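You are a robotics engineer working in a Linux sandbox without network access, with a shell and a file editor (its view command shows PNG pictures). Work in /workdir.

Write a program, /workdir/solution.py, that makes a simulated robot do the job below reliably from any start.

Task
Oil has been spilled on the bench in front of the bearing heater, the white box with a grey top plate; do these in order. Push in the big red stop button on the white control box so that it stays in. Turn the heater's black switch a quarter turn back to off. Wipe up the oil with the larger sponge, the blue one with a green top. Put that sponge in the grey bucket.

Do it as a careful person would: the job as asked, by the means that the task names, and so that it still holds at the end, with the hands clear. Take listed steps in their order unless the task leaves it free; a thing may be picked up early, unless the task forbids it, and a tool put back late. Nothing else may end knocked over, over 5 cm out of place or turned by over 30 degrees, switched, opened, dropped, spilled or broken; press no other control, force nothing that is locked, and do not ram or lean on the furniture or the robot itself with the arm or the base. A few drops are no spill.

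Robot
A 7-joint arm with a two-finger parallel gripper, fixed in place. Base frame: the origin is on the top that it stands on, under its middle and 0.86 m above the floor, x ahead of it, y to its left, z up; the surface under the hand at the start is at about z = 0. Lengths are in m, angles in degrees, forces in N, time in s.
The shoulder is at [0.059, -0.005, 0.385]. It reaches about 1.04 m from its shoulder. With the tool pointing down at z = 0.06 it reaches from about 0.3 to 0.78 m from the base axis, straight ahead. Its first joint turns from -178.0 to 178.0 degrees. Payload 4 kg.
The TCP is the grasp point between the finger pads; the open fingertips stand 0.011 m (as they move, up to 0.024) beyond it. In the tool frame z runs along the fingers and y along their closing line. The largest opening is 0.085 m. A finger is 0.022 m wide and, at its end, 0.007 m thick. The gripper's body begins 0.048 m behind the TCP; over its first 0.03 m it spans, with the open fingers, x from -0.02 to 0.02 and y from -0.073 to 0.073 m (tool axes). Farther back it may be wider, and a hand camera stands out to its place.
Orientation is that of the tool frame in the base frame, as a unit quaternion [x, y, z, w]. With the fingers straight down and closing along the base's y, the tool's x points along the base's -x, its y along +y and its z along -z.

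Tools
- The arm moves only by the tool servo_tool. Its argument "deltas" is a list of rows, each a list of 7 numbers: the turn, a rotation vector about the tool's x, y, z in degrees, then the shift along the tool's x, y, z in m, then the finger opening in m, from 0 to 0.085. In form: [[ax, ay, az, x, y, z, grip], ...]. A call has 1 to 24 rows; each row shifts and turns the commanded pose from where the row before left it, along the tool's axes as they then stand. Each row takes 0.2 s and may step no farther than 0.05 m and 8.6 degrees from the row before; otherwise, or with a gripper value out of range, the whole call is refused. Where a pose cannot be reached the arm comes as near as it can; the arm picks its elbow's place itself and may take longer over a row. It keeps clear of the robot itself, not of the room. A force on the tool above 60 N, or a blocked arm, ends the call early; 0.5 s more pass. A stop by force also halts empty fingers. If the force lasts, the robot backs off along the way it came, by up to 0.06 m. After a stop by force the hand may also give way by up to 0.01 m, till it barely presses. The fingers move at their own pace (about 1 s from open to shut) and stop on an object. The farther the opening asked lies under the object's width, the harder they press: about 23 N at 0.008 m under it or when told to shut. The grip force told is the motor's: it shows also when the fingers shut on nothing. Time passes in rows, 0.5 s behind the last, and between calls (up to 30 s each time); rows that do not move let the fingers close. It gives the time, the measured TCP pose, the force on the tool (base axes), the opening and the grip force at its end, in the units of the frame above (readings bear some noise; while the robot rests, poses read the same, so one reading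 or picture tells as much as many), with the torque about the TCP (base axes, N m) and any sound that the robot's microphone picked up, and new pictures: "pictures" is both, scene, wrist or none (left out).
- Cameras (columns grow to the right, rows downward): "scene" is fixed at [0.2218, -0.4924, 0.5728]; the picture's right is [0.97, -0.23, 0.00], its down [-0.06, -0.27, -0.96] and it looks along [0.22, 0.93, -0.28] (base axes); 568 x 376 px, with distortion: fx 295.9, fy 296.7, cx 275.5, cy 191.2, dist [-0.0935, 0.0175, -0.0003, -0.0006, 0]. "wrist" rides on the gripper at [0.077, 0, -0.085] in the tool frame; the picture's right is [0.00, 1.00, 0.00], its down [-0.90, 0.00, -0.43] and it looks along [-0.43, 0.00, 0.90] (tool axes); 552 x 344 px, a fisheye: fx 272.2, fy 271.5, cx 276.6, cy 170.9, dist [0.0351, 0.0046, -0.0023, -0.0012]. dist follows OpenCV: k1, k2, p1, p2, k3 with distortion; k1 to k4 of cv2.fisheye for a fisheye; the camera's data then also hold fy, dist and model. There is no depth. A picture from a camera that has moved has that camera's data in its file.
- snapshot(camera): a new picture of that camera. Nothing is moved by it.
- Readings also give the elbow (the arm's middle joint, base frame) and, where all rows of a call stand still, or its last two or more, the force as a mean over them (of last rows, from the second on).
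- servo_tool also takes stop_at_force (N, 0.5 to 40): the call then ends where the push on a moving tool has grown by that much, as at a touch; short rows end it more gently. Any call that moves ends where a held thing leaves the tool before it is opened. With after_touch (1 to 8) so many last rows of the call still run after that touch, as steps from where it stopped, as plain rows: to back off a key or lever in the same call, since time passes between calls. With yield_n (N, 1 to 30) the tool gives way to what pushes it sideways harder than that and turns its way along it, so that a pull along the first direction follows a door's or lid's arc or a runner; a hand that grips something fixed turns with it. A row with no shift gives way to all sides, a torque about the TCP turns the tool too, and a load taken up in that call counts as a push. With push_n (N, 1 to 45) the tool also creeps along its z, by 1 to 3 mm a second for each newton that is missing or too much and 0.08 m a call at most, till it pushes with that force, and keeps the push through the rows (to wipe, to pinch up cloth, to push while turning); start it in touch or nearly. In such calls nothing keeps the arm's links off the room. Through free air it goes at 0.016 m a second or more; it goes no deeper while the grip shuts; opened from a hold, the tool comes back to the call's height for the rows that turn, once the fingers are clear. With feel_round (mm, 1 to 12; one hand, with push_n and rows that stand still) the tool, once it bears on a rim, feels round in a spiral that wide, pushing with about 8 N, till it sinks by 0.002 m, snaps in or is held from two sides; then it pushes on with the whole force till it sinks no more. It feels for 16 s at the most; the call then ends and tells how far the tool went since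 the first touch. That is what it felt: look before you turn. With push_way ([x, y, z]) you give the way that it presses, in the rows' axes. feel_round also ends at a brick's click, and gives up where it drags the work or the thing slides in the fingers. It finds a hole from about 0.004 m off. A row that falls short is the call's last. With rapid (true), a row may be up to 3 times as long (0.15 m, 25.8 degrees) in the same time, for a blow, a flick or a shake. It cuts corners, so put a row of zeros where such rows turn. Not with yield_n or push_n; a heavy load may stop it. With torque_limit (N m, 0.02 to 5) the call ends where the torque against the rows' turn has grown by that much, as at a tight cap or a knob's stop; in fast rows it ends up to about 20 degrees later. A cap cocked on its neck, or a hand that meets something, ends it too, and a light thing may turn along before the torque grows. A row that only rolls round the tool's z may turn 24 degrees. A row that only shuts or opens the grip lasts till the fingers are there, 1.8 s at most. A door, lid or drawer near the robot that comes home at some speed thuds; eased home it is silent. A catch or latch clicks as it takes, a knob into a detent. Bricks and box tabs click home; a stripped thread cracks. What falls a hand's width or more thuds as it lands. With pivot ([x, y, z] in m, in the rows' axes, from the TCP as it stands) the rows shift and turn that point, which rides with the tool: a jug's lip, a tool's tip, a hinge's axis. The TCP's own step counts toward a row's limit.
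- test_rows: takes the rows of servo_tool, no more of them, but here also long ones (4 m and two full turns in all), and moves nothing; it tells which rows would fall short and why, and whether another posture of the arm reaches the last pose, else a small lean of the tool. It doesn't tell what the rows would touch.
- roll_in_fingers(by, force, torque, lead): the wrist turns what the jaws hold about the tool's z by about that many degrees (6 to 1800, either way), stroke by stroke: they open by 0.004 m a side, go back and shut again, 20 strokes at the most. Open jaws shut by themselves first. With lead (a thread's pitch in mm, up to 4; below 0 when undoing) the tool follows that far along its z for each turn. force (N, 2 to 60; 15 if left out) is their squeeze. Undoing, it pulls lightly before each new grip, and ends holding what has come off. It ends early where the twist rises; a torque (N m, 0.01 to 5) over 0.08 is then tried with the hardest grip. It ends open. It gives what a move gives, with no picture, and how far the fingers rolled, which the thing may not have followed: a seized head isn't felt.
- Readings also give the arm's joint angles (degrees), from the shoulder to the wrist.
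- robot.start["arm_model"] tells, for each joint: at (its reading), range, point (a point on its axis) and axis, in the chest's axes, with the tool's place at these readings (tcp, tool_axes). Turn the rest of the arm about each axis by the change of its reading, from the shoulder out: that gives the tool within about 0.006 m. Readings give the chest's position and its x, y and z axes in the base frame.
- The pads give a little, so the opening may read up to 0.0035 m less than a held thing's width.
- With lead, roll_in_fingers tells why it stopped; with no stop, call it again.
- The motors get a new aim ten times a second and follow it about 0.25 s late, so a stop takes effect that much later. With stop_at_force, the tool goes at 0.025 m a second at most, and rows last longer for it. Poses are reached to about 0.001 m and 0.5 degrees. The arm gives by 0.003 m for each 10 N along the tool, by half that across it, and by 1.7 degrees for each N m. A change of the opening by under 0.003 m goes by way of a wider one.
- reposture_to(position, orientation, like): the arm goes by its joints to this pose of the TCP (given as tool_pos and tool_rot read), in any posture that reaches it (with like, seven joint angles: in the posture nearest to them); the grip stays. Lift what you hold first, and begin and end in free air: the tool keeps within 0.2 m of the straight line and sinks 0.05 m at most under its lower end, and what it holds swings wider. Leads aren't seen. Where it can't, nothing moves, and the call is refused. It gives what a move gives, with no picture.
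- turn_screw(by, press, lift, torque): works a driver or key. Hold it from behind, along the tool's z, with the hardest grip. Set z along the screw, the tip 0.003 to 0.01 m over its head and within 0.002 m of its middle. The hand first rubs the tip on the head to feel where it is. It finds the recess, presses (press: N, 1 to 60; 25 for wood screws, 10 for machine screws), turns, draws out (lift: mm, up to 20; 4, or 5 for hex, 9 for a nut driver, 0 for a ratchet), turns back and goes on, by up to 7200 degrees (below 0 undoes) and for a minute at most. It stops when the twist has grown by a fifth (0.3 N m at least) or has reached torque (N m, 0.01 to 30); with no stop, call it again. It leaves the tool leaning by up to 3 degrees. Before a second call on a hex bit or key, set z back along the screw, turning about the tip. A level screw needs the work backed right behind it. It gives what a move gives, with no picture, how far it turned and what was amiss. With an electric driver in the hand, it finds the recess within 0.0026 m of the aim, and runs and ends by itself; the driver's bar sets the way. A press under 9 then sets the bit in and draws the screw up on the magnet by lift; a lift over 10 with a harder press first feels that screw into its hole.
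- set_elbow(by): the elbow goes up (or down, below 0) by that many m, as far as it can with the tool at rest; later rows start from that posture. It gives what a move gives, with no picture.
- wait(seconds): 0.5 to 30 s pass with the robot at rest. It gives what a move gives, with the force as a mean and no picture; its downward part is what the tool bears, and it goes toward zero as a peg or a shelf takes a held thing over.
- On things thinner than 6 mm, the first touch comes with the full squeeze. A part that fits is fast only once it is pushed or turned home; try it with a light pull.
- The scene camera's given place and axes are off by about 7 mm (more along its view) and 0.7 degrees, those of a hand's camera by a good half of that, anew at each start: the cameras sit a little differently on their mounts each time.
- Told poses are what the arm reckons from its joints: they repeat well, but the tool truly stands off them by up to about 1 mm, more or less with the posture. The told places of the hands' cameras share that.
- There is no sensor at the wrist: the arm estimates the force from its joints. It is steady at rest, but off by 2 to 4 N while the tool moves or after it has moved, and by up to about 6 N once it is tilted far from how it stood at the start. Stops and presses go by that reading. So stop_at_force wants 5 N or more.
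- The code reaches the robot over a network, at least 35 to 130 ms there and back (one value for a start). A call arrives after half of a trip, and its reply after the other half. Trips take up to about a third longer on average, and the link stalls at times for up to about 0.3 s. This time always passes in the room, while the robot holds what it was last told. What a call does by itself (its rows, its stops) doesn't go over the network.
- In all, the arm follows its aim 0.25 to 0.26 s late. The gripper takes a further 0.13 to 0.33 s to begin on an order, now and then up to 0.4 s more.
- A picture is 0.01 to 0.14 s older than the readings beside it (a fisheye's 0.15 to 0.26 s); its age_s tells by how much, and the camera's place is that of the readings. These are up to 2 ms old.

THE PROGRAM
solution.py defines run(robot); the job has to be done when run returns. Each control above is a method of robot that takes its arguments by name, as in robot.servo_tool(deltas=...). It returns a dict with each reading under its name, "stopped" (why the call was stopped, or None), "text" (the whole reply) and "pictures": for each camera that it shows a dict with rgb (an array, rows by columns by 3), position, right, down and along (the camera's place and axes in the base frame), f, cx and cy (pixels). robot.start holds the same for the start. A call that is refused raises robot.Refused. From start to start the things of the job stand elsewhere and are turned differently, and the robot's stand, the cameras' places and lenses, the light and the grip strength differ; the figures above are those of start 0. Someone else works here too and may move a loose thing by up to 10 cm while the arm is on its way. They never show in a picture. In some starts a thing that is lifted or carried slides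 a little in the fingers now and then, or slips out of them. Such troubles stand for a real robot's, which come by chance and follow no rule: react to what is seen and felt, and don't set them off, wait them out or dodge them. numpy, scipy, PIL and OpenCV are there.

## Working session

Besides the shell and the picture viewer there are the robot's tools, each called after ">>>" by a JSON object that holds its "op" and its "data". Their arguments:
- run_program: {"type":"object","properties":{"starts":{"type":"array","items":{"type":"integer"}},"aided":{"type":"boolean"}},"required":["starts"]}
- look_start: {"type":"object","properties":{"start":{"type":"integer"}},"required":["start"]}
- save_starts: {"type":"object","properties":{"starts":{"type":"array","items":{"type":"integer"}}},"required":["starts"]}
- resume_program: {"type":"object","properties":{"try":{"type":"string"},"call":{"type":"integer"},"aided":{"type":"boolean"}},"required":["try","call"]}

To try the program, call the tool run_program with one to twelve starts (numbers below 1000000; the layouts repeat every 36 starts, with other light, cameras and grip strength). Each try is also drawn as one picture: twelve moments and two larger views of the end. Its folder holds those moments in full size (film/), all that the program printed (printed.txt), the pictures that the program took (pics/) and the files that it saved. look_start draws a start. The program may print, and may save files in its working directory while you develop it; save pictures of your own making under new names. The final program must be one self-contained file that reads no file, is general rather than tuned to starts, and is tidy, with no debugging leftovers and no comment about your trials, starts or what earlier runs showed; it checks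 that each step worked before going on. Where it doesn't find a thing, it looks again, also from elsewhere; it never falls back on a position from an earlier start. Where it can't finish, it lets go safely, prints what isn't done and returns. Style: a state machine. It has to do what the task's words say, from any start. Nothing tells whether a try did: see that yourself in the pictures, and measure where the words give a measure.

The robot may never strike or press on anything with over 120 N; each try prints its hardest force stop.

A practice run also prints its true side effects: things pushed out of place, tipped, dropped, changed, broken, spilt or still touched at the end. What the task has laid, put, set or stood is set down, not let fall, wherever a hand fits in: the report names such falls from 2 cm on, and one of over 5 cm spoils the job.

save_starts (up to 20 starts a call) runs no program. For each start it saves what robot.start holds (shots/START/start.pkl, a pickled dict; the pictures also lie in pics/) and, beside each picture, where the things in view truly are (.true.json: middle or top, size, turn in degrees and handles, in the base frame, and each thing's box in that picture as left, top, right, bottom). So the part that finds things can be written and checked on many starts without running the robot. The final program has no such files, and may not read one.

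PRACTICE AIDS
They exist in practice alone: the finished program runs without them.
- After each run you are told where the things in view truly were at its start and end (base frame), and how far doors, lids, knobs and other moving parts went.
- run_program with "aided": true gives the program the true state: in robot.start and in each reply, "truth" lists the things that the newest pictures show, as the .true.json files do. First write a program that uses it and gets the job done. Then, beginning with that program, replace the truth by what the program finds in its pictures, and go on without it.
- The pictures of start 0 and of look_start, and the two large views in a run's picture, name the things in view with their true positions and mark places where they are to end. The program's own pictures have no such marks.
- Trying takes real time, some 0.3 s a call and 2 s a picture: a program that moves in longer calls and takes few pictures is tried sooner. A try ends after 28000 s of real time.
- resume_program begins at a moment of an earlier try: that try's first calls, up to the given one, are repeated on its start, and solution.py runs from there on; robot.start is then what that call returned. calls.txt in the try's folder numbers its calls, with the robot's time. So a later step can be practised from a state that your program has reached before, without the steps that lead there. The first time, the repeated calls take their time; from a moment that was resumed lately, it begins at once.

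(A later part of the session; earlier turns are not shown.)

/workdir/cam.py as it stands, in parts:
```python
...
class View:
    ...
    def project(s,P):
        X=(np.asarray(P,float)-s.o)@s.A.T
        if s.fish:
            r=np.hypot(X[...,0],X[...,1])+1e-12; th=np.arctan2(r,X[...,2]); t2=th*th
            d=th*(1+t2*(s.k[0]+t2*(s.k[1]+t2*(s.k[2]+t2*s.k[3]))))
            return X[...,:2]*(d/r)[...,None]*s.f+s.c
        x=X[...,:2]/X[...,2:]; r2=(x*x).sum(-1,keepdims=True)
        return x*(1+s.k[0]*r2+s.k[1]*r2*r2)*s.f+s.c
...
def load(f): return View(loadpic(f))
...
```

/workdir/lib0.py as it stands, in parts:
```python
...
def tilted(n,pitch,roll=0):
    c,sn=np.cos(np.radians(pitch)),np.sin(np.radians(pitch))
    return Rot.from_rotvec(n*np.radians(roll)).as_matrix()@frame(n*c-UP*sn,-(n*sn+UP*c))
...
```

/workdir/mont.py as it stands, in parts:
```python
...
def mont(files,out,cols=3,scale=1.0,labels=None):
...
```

View /workdir/v/a.png

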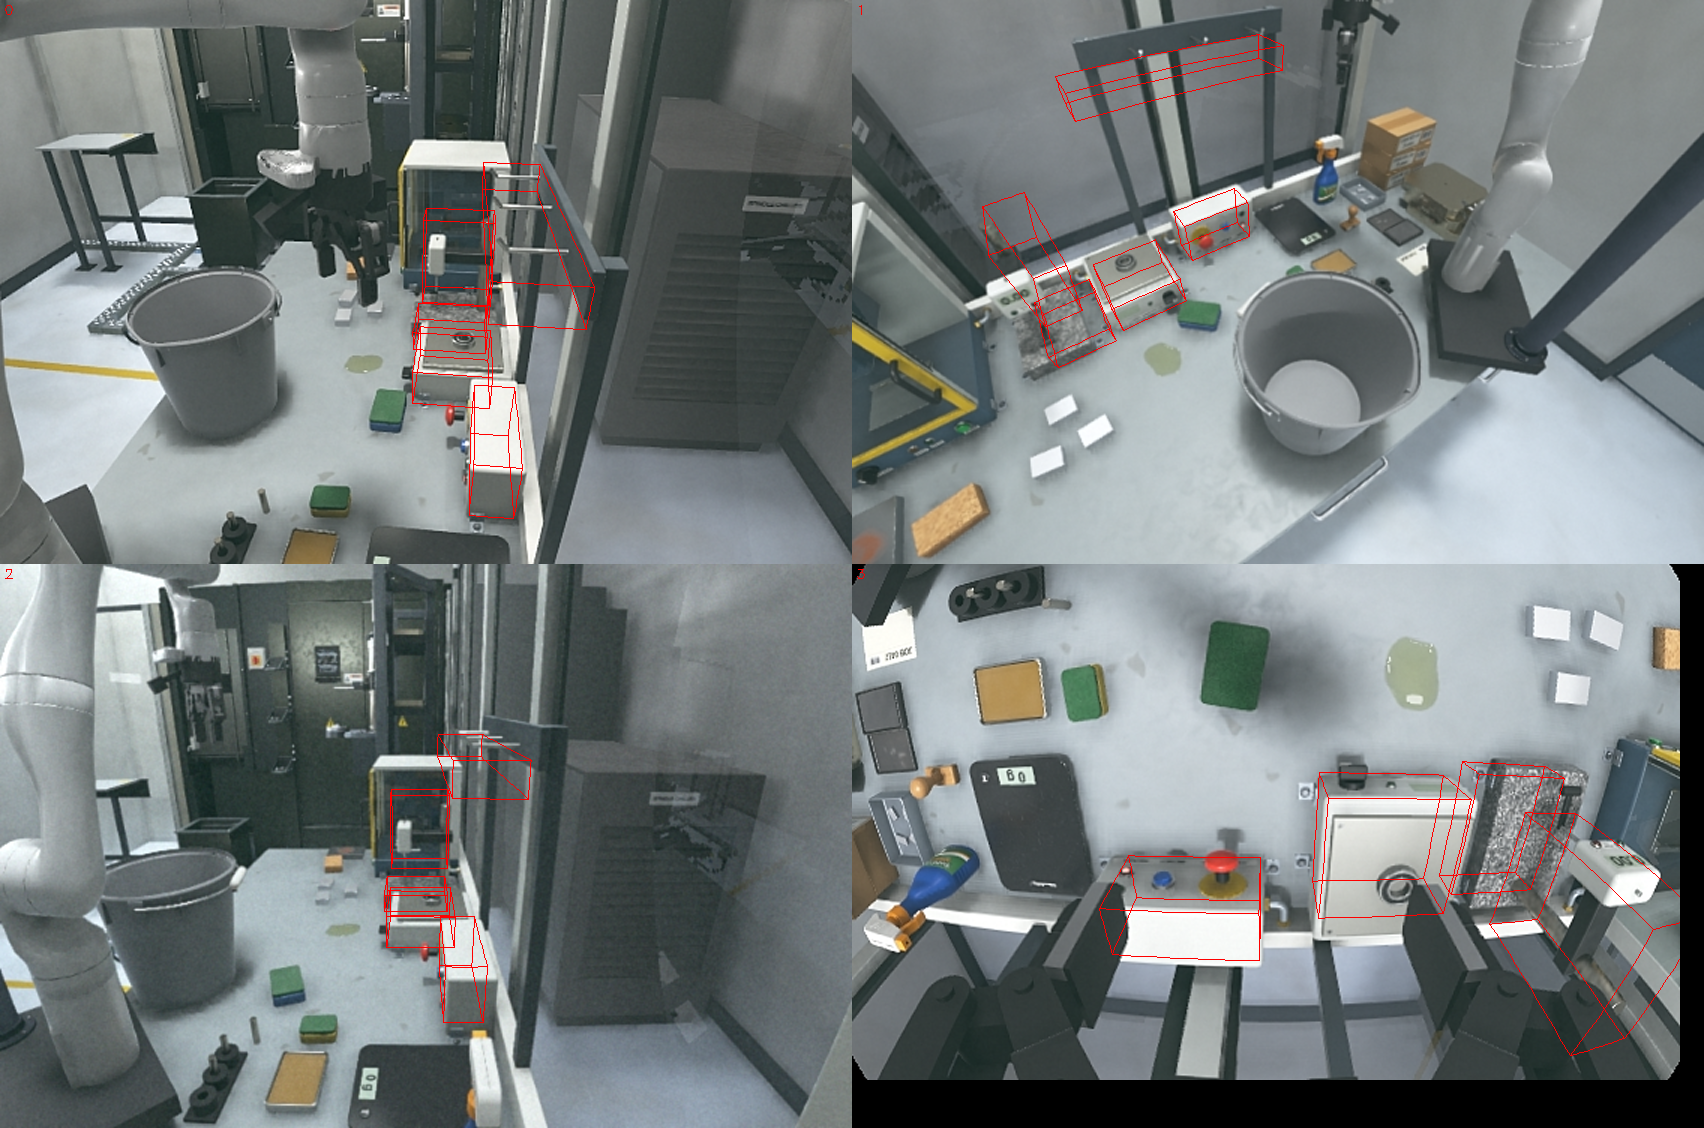

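```bash
cd /workdir; cat > t6.py <<'E'
from cam import *; from lib0 import *; from mont import mont
import pickle,json
ims=[]
for i in (0,2,7,22,13,33):
    s=pickle.load(open(f'shots/{i}/start.pkl','rb')); v=View(s['pictures']['wrist'])
    p=np.array(s['tool_pos']); R=Rot.from_quat(s['tool_rot']).as_matrix()
    print(i,(R.T@(v.o-p)).round(4),(v.A@R)[2].round(3),v.f,v.c,v.k,v.rgb.shape)
    for sg in(-1,1):
        c=v.project(p+R@[0,sg*0.046,0.0]); S=3;W=45
        x0,y0=int(c[0])-W,int(c[1])-W-10
        M=np.array([[S,0,-x0*S],[0,S,-y0*S]],float)
        im=cv2.warpAffine(v.rgb[...,::-1],M,(2*W*S,3*W*S),flags=cv2.INTER_CUBIC)
        im=(255*(im/255.)**0.7).astype(np.uint8)
        for x in(-.011,.011):
            P=np.array([[x,sg*y,z] for y,z in((.0425,-.026),(.0425,.011),(.0495,.011),(.0495,-.026))])@R.T+p
            cv2.polylines(im,[((v.project(P)-[x0,y0])*S).astype(np.int32)],True,(0,0,255),1)
        ims.append(im)
mont(ims,'v/a.png',6)
E
python3 t6.py
```

```text
0 [ 0.0754  0.     -0.0844] [-0.431  0.001  0.902] [272.2 271.5] [276.6 170.9] [ 0.0351  0.0046 -0.0023 -0.0012] (344, 552, 3)
2 [ 0.0758 -0.001  -0.0847] [-0.431 -0.     0.903] [272.2 271.5] [276.6 170.9] [ 0.0351  0.0046 -0.0023 -0.0012] (344, 552, 3)
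7 [ 0.0784  0.0007 -0.0843] [-0.431 -0.001  0.902] [272.2 271.5] [276.6 170.9] [ 0.0351  0.0046 -0.0023 -0.0012] (344, 552, 3)
22 [ 0.077  -0.001  -0.0845] [-0.432 -0.001  0.902] [272.2 271.5] [276.6 170.9] [ 0.0351  0.0046 -0.0023 -0.0012] (344, 552, 3)
13 [ 0.0766 -0.0012 -0.0845] [-0.43   0.     0.903] [272.2 271.5] [276.6 170.9] [ 0.0351  0.0046 -0.0023 -0.0012] (344, 552, 3)
33 [ 0.0762  0.0008 -0.0844] [-0.428 -0.002  0.904] [272.2 271.5] [276.6 170.9] [ 0.0351  0.0046 -0.0023 -0.0012] (344, 552, 3)
```

View /workdir/v/a.png

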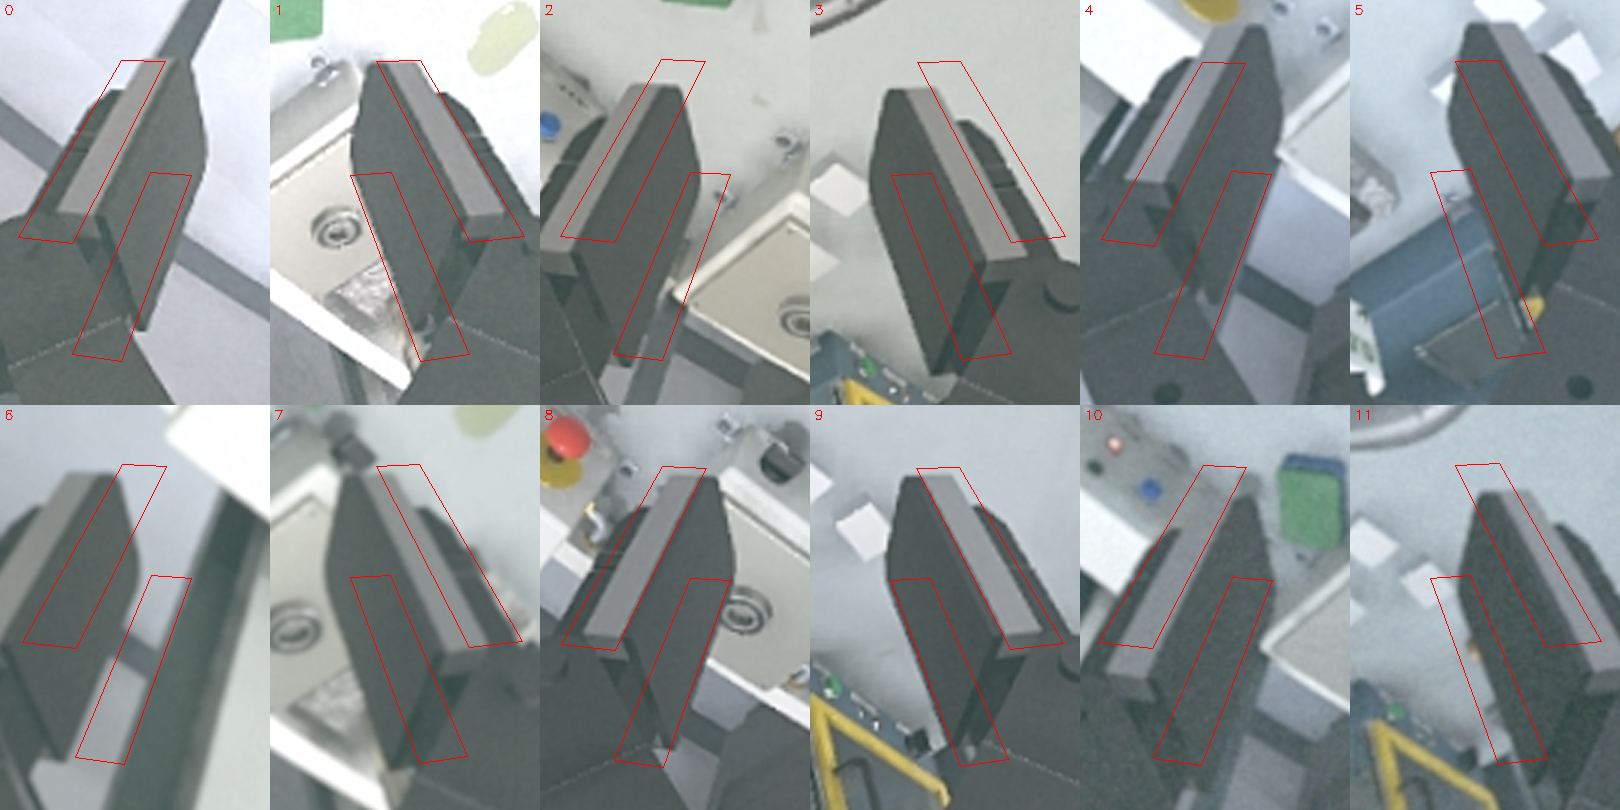

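```bash
cd /workdir; mkdir -p src; cat > src/a_head.py <<'E'
"""Clear an oil spill at a bearing heater.

A state machine pushes the stop button, turns the heater's switch off, wipes up the oil
with the large sponge and sets that sponge down in the bucket. Things are found in the
hand camera's pictures, and each step is checked before the next one begins.

A pose is (x, y, z, side, lean, roll), in metres and degrees:
    side  the compass direction in which the hand camera stands out from the hand,
    lean  how far the fingers point toward that side instead of straight down,
    roll  a turn about the level line toward that side.
"""
import itertools

import cv2
import numpy as np
from scipy import ndimage, optimize
from scipy.spatial.transform import Rotation

UP = np.array([0.0, 0.0, 1.0])

# The gripper
OPEN = 0.085
PAD_HALF_WIDTH = 0.011
PAD_THICKNESS = 0.007

# Sizes of the things
BUTTON_HEIGHT, BUTTON_RADIUS, BUTTON_HALF_DEPTH, BUTTON_TRAVEL = 0.075, 0.02, 0.008, 0.006
KNOB_HEIGHT, KNOB_RADIUS, DISC_DEPTH, KNOB_DEPTH, BAR_HALF_THICKNESS = 0.045, 0.0163, 0.007, 0.023, 0.005
SPONGE_FLAT, SPONGE_ON_EDGE = (0.09, 0.06, 0.032), (0.09, 0.032, 0.06)
BUCKET_HEIGHT, BUCKET_TOP_RADIUS, BUCKET_FOOT_RADIUS, BUCKET_HANDLE_RADIUS = 0.265, 0.133, 0.1, 0.148

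# Room taken by fixed things: (inward from, to), (along from, to), top.
AROUND_KNOB = (((0.0, 0.2), (-0.04, 0.16), 0.082),          # the heater
               ((0.015, 0.2), (-0.025, 0.145), 0.1),        # its plate and the bearing
               ((-0.02, 0.2), (0.19, 0.36), 0.06),          # the gauge's base
               ((0.01, 0.2), (0.22, 0.34), 0.33),           # the gauge
               ((0.17, 0.4), (-1.0, 1.0), 0.6))             # the wall and its pegs
AROUND_BUTTON = (((0.04, 0.13), (-0.16, 0.045), 0.132),     # the control box
                 ((0.028, 0.04), (-0.15, -0.05), 0.105))    # its other controls


class Trouble(Exception):
    """A step did not work out."""


def unit(vector):
    return np.asarray(vector, float) / np.linalg.norm(vector)


def wrapped(angle):
    return (angle + 180.0) % 360.0 - 180.0


def compass(vector):
    vector = np.asarray(vector)
    return np.degrees(np.arctan2(vector[..., 1], vector[..., 0]))


def direction(angle):
    return np.array([np.cos(np.radians(angle)), np.sin(np.radians(angle)), 0.0])


def at_height(point, z):
    return np.array([point[0], point[1], z])


def level_axes(angle):
    """Rows: the level direction at this angle, the one to its left, and up."""
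    return np.array([direction(angle), direction(angle + 90.0), UP])


def tool_axes(poses):
    """The tool's axes (as columns) for one pose or an array of them."""
    side, lean, roll = np.moveaxis(np.asarray(poses, float)[..., 3:], -1, 0)
    angles = np.stack([side, roll + 180.0, lean], -1)
    return Rotation.from_euler('ZXY', angles, degrees=True).as_matrix()


def pose_at(point, side, lean=0.0, roll=0.0, tool_point=(0.0, 0.0, 0.0)):
    """The pose that puts tool_point at point, with side wound within the wrist's range."""
    bearing = compass(point)
    pose = np.array([*point, bearing + wrapped(side - bearing), lean, roll])
    pose[:3] -= tool_axes(pose) @ np.asarray(tool_point, float)
    return pose


def shifted(pose, shift):
    return np.r_[pose[:3] + shift, pose[3:]]


def between(poses, step, turn):
    """Poses along the straight legs through these poses, the first one left out."""
    out = []
    for start, end in zip(poses[:-1], poses[1:]):
        count = max(np.linalg.norm(end[:3] - start[:3]) / step, np.abs(end[3:] - start[3:]).sum() / turn)
        out.extend(np.linspace(start, end, int(np.ceil(max(count - 1e-6, 1))) + 1)[1:])
    return np.array(out)


def fingertip(opening):
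    """How far the fingertips stand beyond the TCP."""
    return 0.024 - 0.013 * (opening / OPEN) ** 2.6


E
cat > src/b_arm.py <<'E'
class Arm:
    """Moves the tool through poses and keeps the newest readings."""

    def __init__(self, robot):
        self.robot = robot
        self.reading = robot.start
        self.opening = OPEN
        self.heard = ''
        self.aim = self.measured(compass(self.position) + self.reading['joint angles'][-1])

    @property
    def position(self):
        return np.array(self.reading['tool_pos'], float)

    @property
    def force(self):
        return np.array(self.reading.get('mean force', self.reading['wrist_force']), float)

    def measured(self, near_side):
        side, roll, lean = (Rotation.from_quat(self.reading['tool_rot'])).as_euler('ZXY', degrees=True)
        if abs(lean) > 90.0:
            side, roll, lean = side + 180.0, 180.0 - roll, lean + 180.0
        return np.r_[self.position, near_side + wrapped(side - near_side), wrapped(lean), wrapped(roll - 180.0)]

    def send(self, poses, **options):
        """One call through these poses. True if it ran to its end."""
        chain = np.vstack([self.aim, poses])
        axes = tool_axes(chain)
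        rows = [[*Rotation.from_matrix(before.T @ after).as_rotvec(degrees=True), *(before.T @ shift), self.opening]
                for before, after, shift in zip(axes, axes[1:], np.diff(chain[:, :3], axis=0))]
        self.reading = self.robot.servo_tool(deltas=np.array(rows).tolist(), pictures='none', **options)
        self.heard += str(self.reading.get('heard', ''))
        fell_short = any(key.startswith('out of reach') for key in self.reading)
        if not self.reading['stopped'] and not fell_short:
            self.aim = chain[-1]
            return True
        self.aim = self.measured(chain[len(chain) // 2, 3])
        return False

    def move(self, *poses, step=0.03, turn=7.0, **options):
        """Straight legs through the poses. True if the last one was reached."""
        way = between([self.aim, *poses], step, turn)
        return all(self.send(way[first:first + 24], **options) for first in range(0, len(way), 24))

    def rest(self, rows=2):
        self.send([self.aim] * rows)

    def settle(self, pose):
        """In free air: comes to rest at the pose, making up for what the arm is off by."""
        for _ in range(2):
            if np.linalg.norm(self.position - pose[:3]) < 0.0025:
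                return
            self.aim = self.measured(self.aim[3])
            self.move(pose, step=0.01)

    def grip(self, opening):
        if opening != self.opening:
            self.opening = opening
            self.rest(1)

    def picture(self):
        self.rest(1)
        return self.robot.snapshot(camera='wrist')['pictures']['wrist']


class Room:
    """What stands around, and how much room and reach a pose of the arm leaves."""

    def __init__(self, start):
        model = start['arm_model']
        joints = np.array(model['point']) @ np.array(start['chest axes']) + start['chest position']
        self.shoulder = joints[1]
        self.upper_arm = np.linalg.norm(joints[3] - joints[1])
        self.forearm = np.linalg.norm(joints[5] - joints[3])
        self.hand_length = np.linalg.norm(np.array(model['tcp']) - model['point'][5])
        self.wrist_bend = model['range'][5][1]
        self.inward = None
        self.button = None
        self.knob = None
        self.bucket = None

    @staticmethod
    def hand_balls(opening):
        """The hand as balls (x, y, z, radius) in the tool's axes."""
        tip, half = fingertip(opening), opening / 2
        balls = [(0.0, 0.0, z, 0.04) for z in np.arange(-0.105, -0.27, -0.03)]
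        balls += [(0.0, 0.0, -0.31, 0.05), (0.055, 0.0, -0.115, 0.012), (0.055, 0.0, -0.155, 0.018)]
        for s in (-1, 1):
            balls += [(x, s * (half + 0.003), tip - 0.005, 0.005) for x in (-0.006, 0.006)]
            balls += [(0.0, s * (half + 0.006), tip - 0.025, 0.011), (0.0, s * (half + 0.012), tip - 0.047, 0.015)]
            balls += [(0.0, s * (0.043 + 0.118 * opening), z, 0.02) for z in (-0.058, -0.078)]
            balls += [(0.082, s * 0.012, -0.097, 0.018), (-0.042, s * 0.008, -0.104, 0.02),
                      (0.055, s * 0.03, -0.155, 0.018)]
        return np.array(balls)

    def balls(self, poses, opening):
        """Middles and radii of the hand's and forearm's balls, and the reach to spare, for each pose."""
        poses = np.atleast_2d(poses)
        axes, hand = tool_axes(poses), self.hand_balls(opening)
        wrist = poses[:, :3] - self.hand_length * axes[:, :, 2]
        span = np.linalg.norm(wrist - self.shoulder, axis=1, keepdims=True)
        out = (wrist - self.shoulder) / span
        above = UP - out * out[:, 2:]
        above /= np.linalg.norm(above, axis=1, keepdims=True)
        along = (self.upper_arm ** 2 - self.forearm ** 2 + span ** 2) / (2 * span)
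        elbow = self.shoulder + along * out + np.sqrt(np.maximum(self.upper_arm ** 2 - along ** 2, 0)) * above
        bend = np.degrees(np.arccos(np.clip(((wrist - elbow) * axes[:, :, 2]).sum(1) / self.forearm, -1, 1)))
        twist = np.abs(poses[:, 3] - compass(wrist - self.shoulder))
        spare = np.min([self.upper_arm + self.forearm - 0.004 - span[:, 0],
                        0.003 * (self.wrist_bend - 3 - bend), 0.003 * (172 - twist)], axis=0)
        forearm = wrist[:, None] + np.linspace(0.15, 1, 6)[:, None] * (elbow - wrist)[:, None]
        middles = np.concatenate([poses[:, None, :3] + np.einsum('pij,bj->pbi', axes, hand[:, :3]), forearm], 1)
        return middles, np.r_[hand[:, 3], [0.05] * 6], spare

    @staticmethod
    def from_box(points, origin, angle, box):
        """Distance of points from a box that stands on the bench."""
        low, high = np.array([box[0][0], box[1][0], -1.0]), np.array([box[0][1], box[1][1], box[2]])
        local = (points - at_height(origin, 0.0)) @ level_axes(angle).T
        outside = np.maximum(low - local, local - high)
        return np.linalg.norm(np.maximum(outside, 0), axis=-1) + np.minimum(outside.max(-1), 0)

    def from_bucket(self, points, hollow=False):
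        out, z = np.linalg.norm(points[..., :2] - self.bucket[:2], axis=-1), points[..., 2]
        beside = out - np.interp(z, [0, BUCKET_HEIGHT], [BUCKET_FOOT_RADIUS, BUCKET_TOP_RADIUS])
        over = z - BUCKET_HEIGHT
        if hollow:
            return np.where(over > 0, np.hypot(np.minimum(beside + 0.004, 0), over), -beside - 0.004)
        wall = np.hypot(np.maximum(beside, 0), np.maximum(over, 0)) + np.minimum(np.maximum(beside, over), 0)
        handle = np.hypot(out - BUCKET_HANDLE_RADIUS, over + 0.025) - 0.01
        return np.minimum(wall - 0.003, handle)

    def from_things(self, points, controls=True):
        """Distance of points from the fixed things and the bucket. Without controls, from the bucket alone."""
        gaps = [self.from_bucket(points)]
        if controls:
            cap = ((-BUTTON_HALF_DEPTH, 0.04), (-BUTTON_RADIUS, BUTTON_RADIUS), BUTTON_HEIGHT + BUTTON_RADIUS)
            knob = ((-KNOB_DEPTH, 0.0), (-KNOB_RADIUS, KNOB_RADIUS), KNOB_HEIGHT + KNOB_RADIUS)
            gaps += [self.from_box(points, self.knob, self.inward, box) for box in (*AROUND_KNOB, knob)]
            gaps += [self.from_box(points, self.button, self.inward, box) for box in (*AROUND_BUTTON, cap)]
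        return np.min(gaps, axis=0)

    def margins(self, poses, opening, controls=True, load=None):
        """For each pose the least of its room and its reach to spare. load: balls of what is held."""
        middles, radii, spare = self.balls(poses, opening)
        room = (self.from_things(middles, controls) - radii).min(1)
        if load is not None:
            poses = np.atleast_2d(poses)
            held = poses[:, None, :3] + np.einsum('pij,bj->pbi', tool_axes(poses), load[:, :3])
            room = np.minimum(room, (self.from_things(held, controls) - load[:, 3]).min(1))
        return np.minimum(room, spare)

    def route(self, start, end, opening, load=None):
        """The lowest way from pose to pose that keeps clear of everything, or else the clearest."""
        def raised(pose, z, aside):
            pose = shifted(pose, max(z - pose[2], 0.0) * UP + aside * unit(at_height(pose[:3] - self.bucket, 0.0)))
            while self.balls(pose, opening)[2][0] < 0.012 and np.linalg.norm(pose[:2]) > 0.55:
                pose = shifted(pose, -0.01 * unit(at_height(pose, 0.0)))
            return pose

        enough = min(0.03, self.margins([start, end], opening, load=load).min() - 0.003)
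        near = np.linalg.norm(end[:2] - start[:2]) < 0.06
        heights = ([0.0] if near else []) + [0.14, 0.2, 0.27, 0.35, 0.41]
        best, best_margin = None, -np.inf
        for z, aside in itertools.product(heights, (0.0, 0.05)):
            way = [raised(start, z, aside), raised(end, z, aside), end] if z else [end]
            margin = self.margins(between([start, *way], 0.015, 8.0), opening, load=load).min()
            if margin >= enough:
                return way
            if margin > best_margin:
                best, best_margin = way, margin
        return best


E
cat > t7.py <<'E'
exec(open('src/a_head.py').read()+open('src/b_arm.py').read())
import pickle
from lib0 import tilted
n=unit([1,-1,0])
print(tool_axes(pose_at([.6,.1,.1],135,-30,-35)).round(3)); print(tilted(n,60,35).round(3))
class R: pass
for i in (0,3,4,32,37,39):
    r=R(); r.start=pickle.load(open(f'shots/{i}/start.pkl','rb')); a=Arm(r); print(a.aim.round(3), r.start['joint angles'])
for p in ([.6,.1,.1,135,-30,-35],[.6,.1,.1,-20,22,8],[.6,.1,.1,0,0,0]):
    a.reading={'tool_pos':p[:3],'tool_rot':Rotation.from_matrix(tool_axes(p)).as_quat()}; print(a.measured(p[3]+20).round(2))
m=Room(r.start); print(vars(m))
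E
python3 t7.py
```

```text
[[-0.41   0.579  0.705]
 [ 0.815  0.579 -0.002]
 [-0.41   0.574 -0.709]]
[[-0.41   0.579  0.705]
 [ 0.815  0.579 -0.002]
 [-0.41   0.574 -0.709]]
[ 3.42e-01 -1.57e-01  5.58e-01 -1.80e+02  0.00e+00  0.00e+00] [-8.8, 1.5, 21.6, 77.2, -0.6, 101.4, -149.8]
[ 2.26000e-01  3.02000e-01  5.31000e-01  1.80229e+02 -0.00000e+00
 -1.15000e-01] [64.3, 4.2, 3.7, 79.2, -0.3, 96.5, 119.5]
[ 3.76000e-01 -2.20000e-02  5.60000e-01  1.80115e+02 -1.15000e-01
 -1.14000e-01] [105.6, -25.8, 70.5, 78.5, 25.6, 108.7, 151.8]
[ 3.76000e-01 -7.00000e-03  5.17000e-01 -1.79771e+02 -1.15000e-01
  0.00000e+00] [-115.2, -27.1, -71.3, 84.4, -26.5, 103.4, -140.4]
[ 3.76000e-01 -3.00000e-03  4.56000e-01 -1.79771e+02 -1.14000e-01
  1.15000e-01] [-113.8, -30.4, -71.9, 95.2, -28.8, 94.3, -137.8]
[4.75000e-01 3.20000e-02 4.56000e-01 1.80115e+02 0.00000e+00 0.00000e+00] [-37.9, 27.0, -68.3, 79.3, 24.9, 90.1, 152.0]
[ 6.00e-01  1.00e-01  1.00e-01  1.35e+02 -3.00e+01 -3.50e+01]
[  0.6   0.1   0.1 -20.   22.    8. ]
[0.6 0.1 0.1 0.  0.  0. ]
{'shoulder': array([ 0.05670168, -0.00427732,  0.3847    ]), 'upper_arm': np.float64(0.4208948390122397), 'forearm': np.float64(0.31444889222106415), 'hand_length': np.float64(0.30950003231017603), 'wrist_bend': 117.0, 'inward': None, 'button': None, 'knob': None, 'bucket': None}
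```

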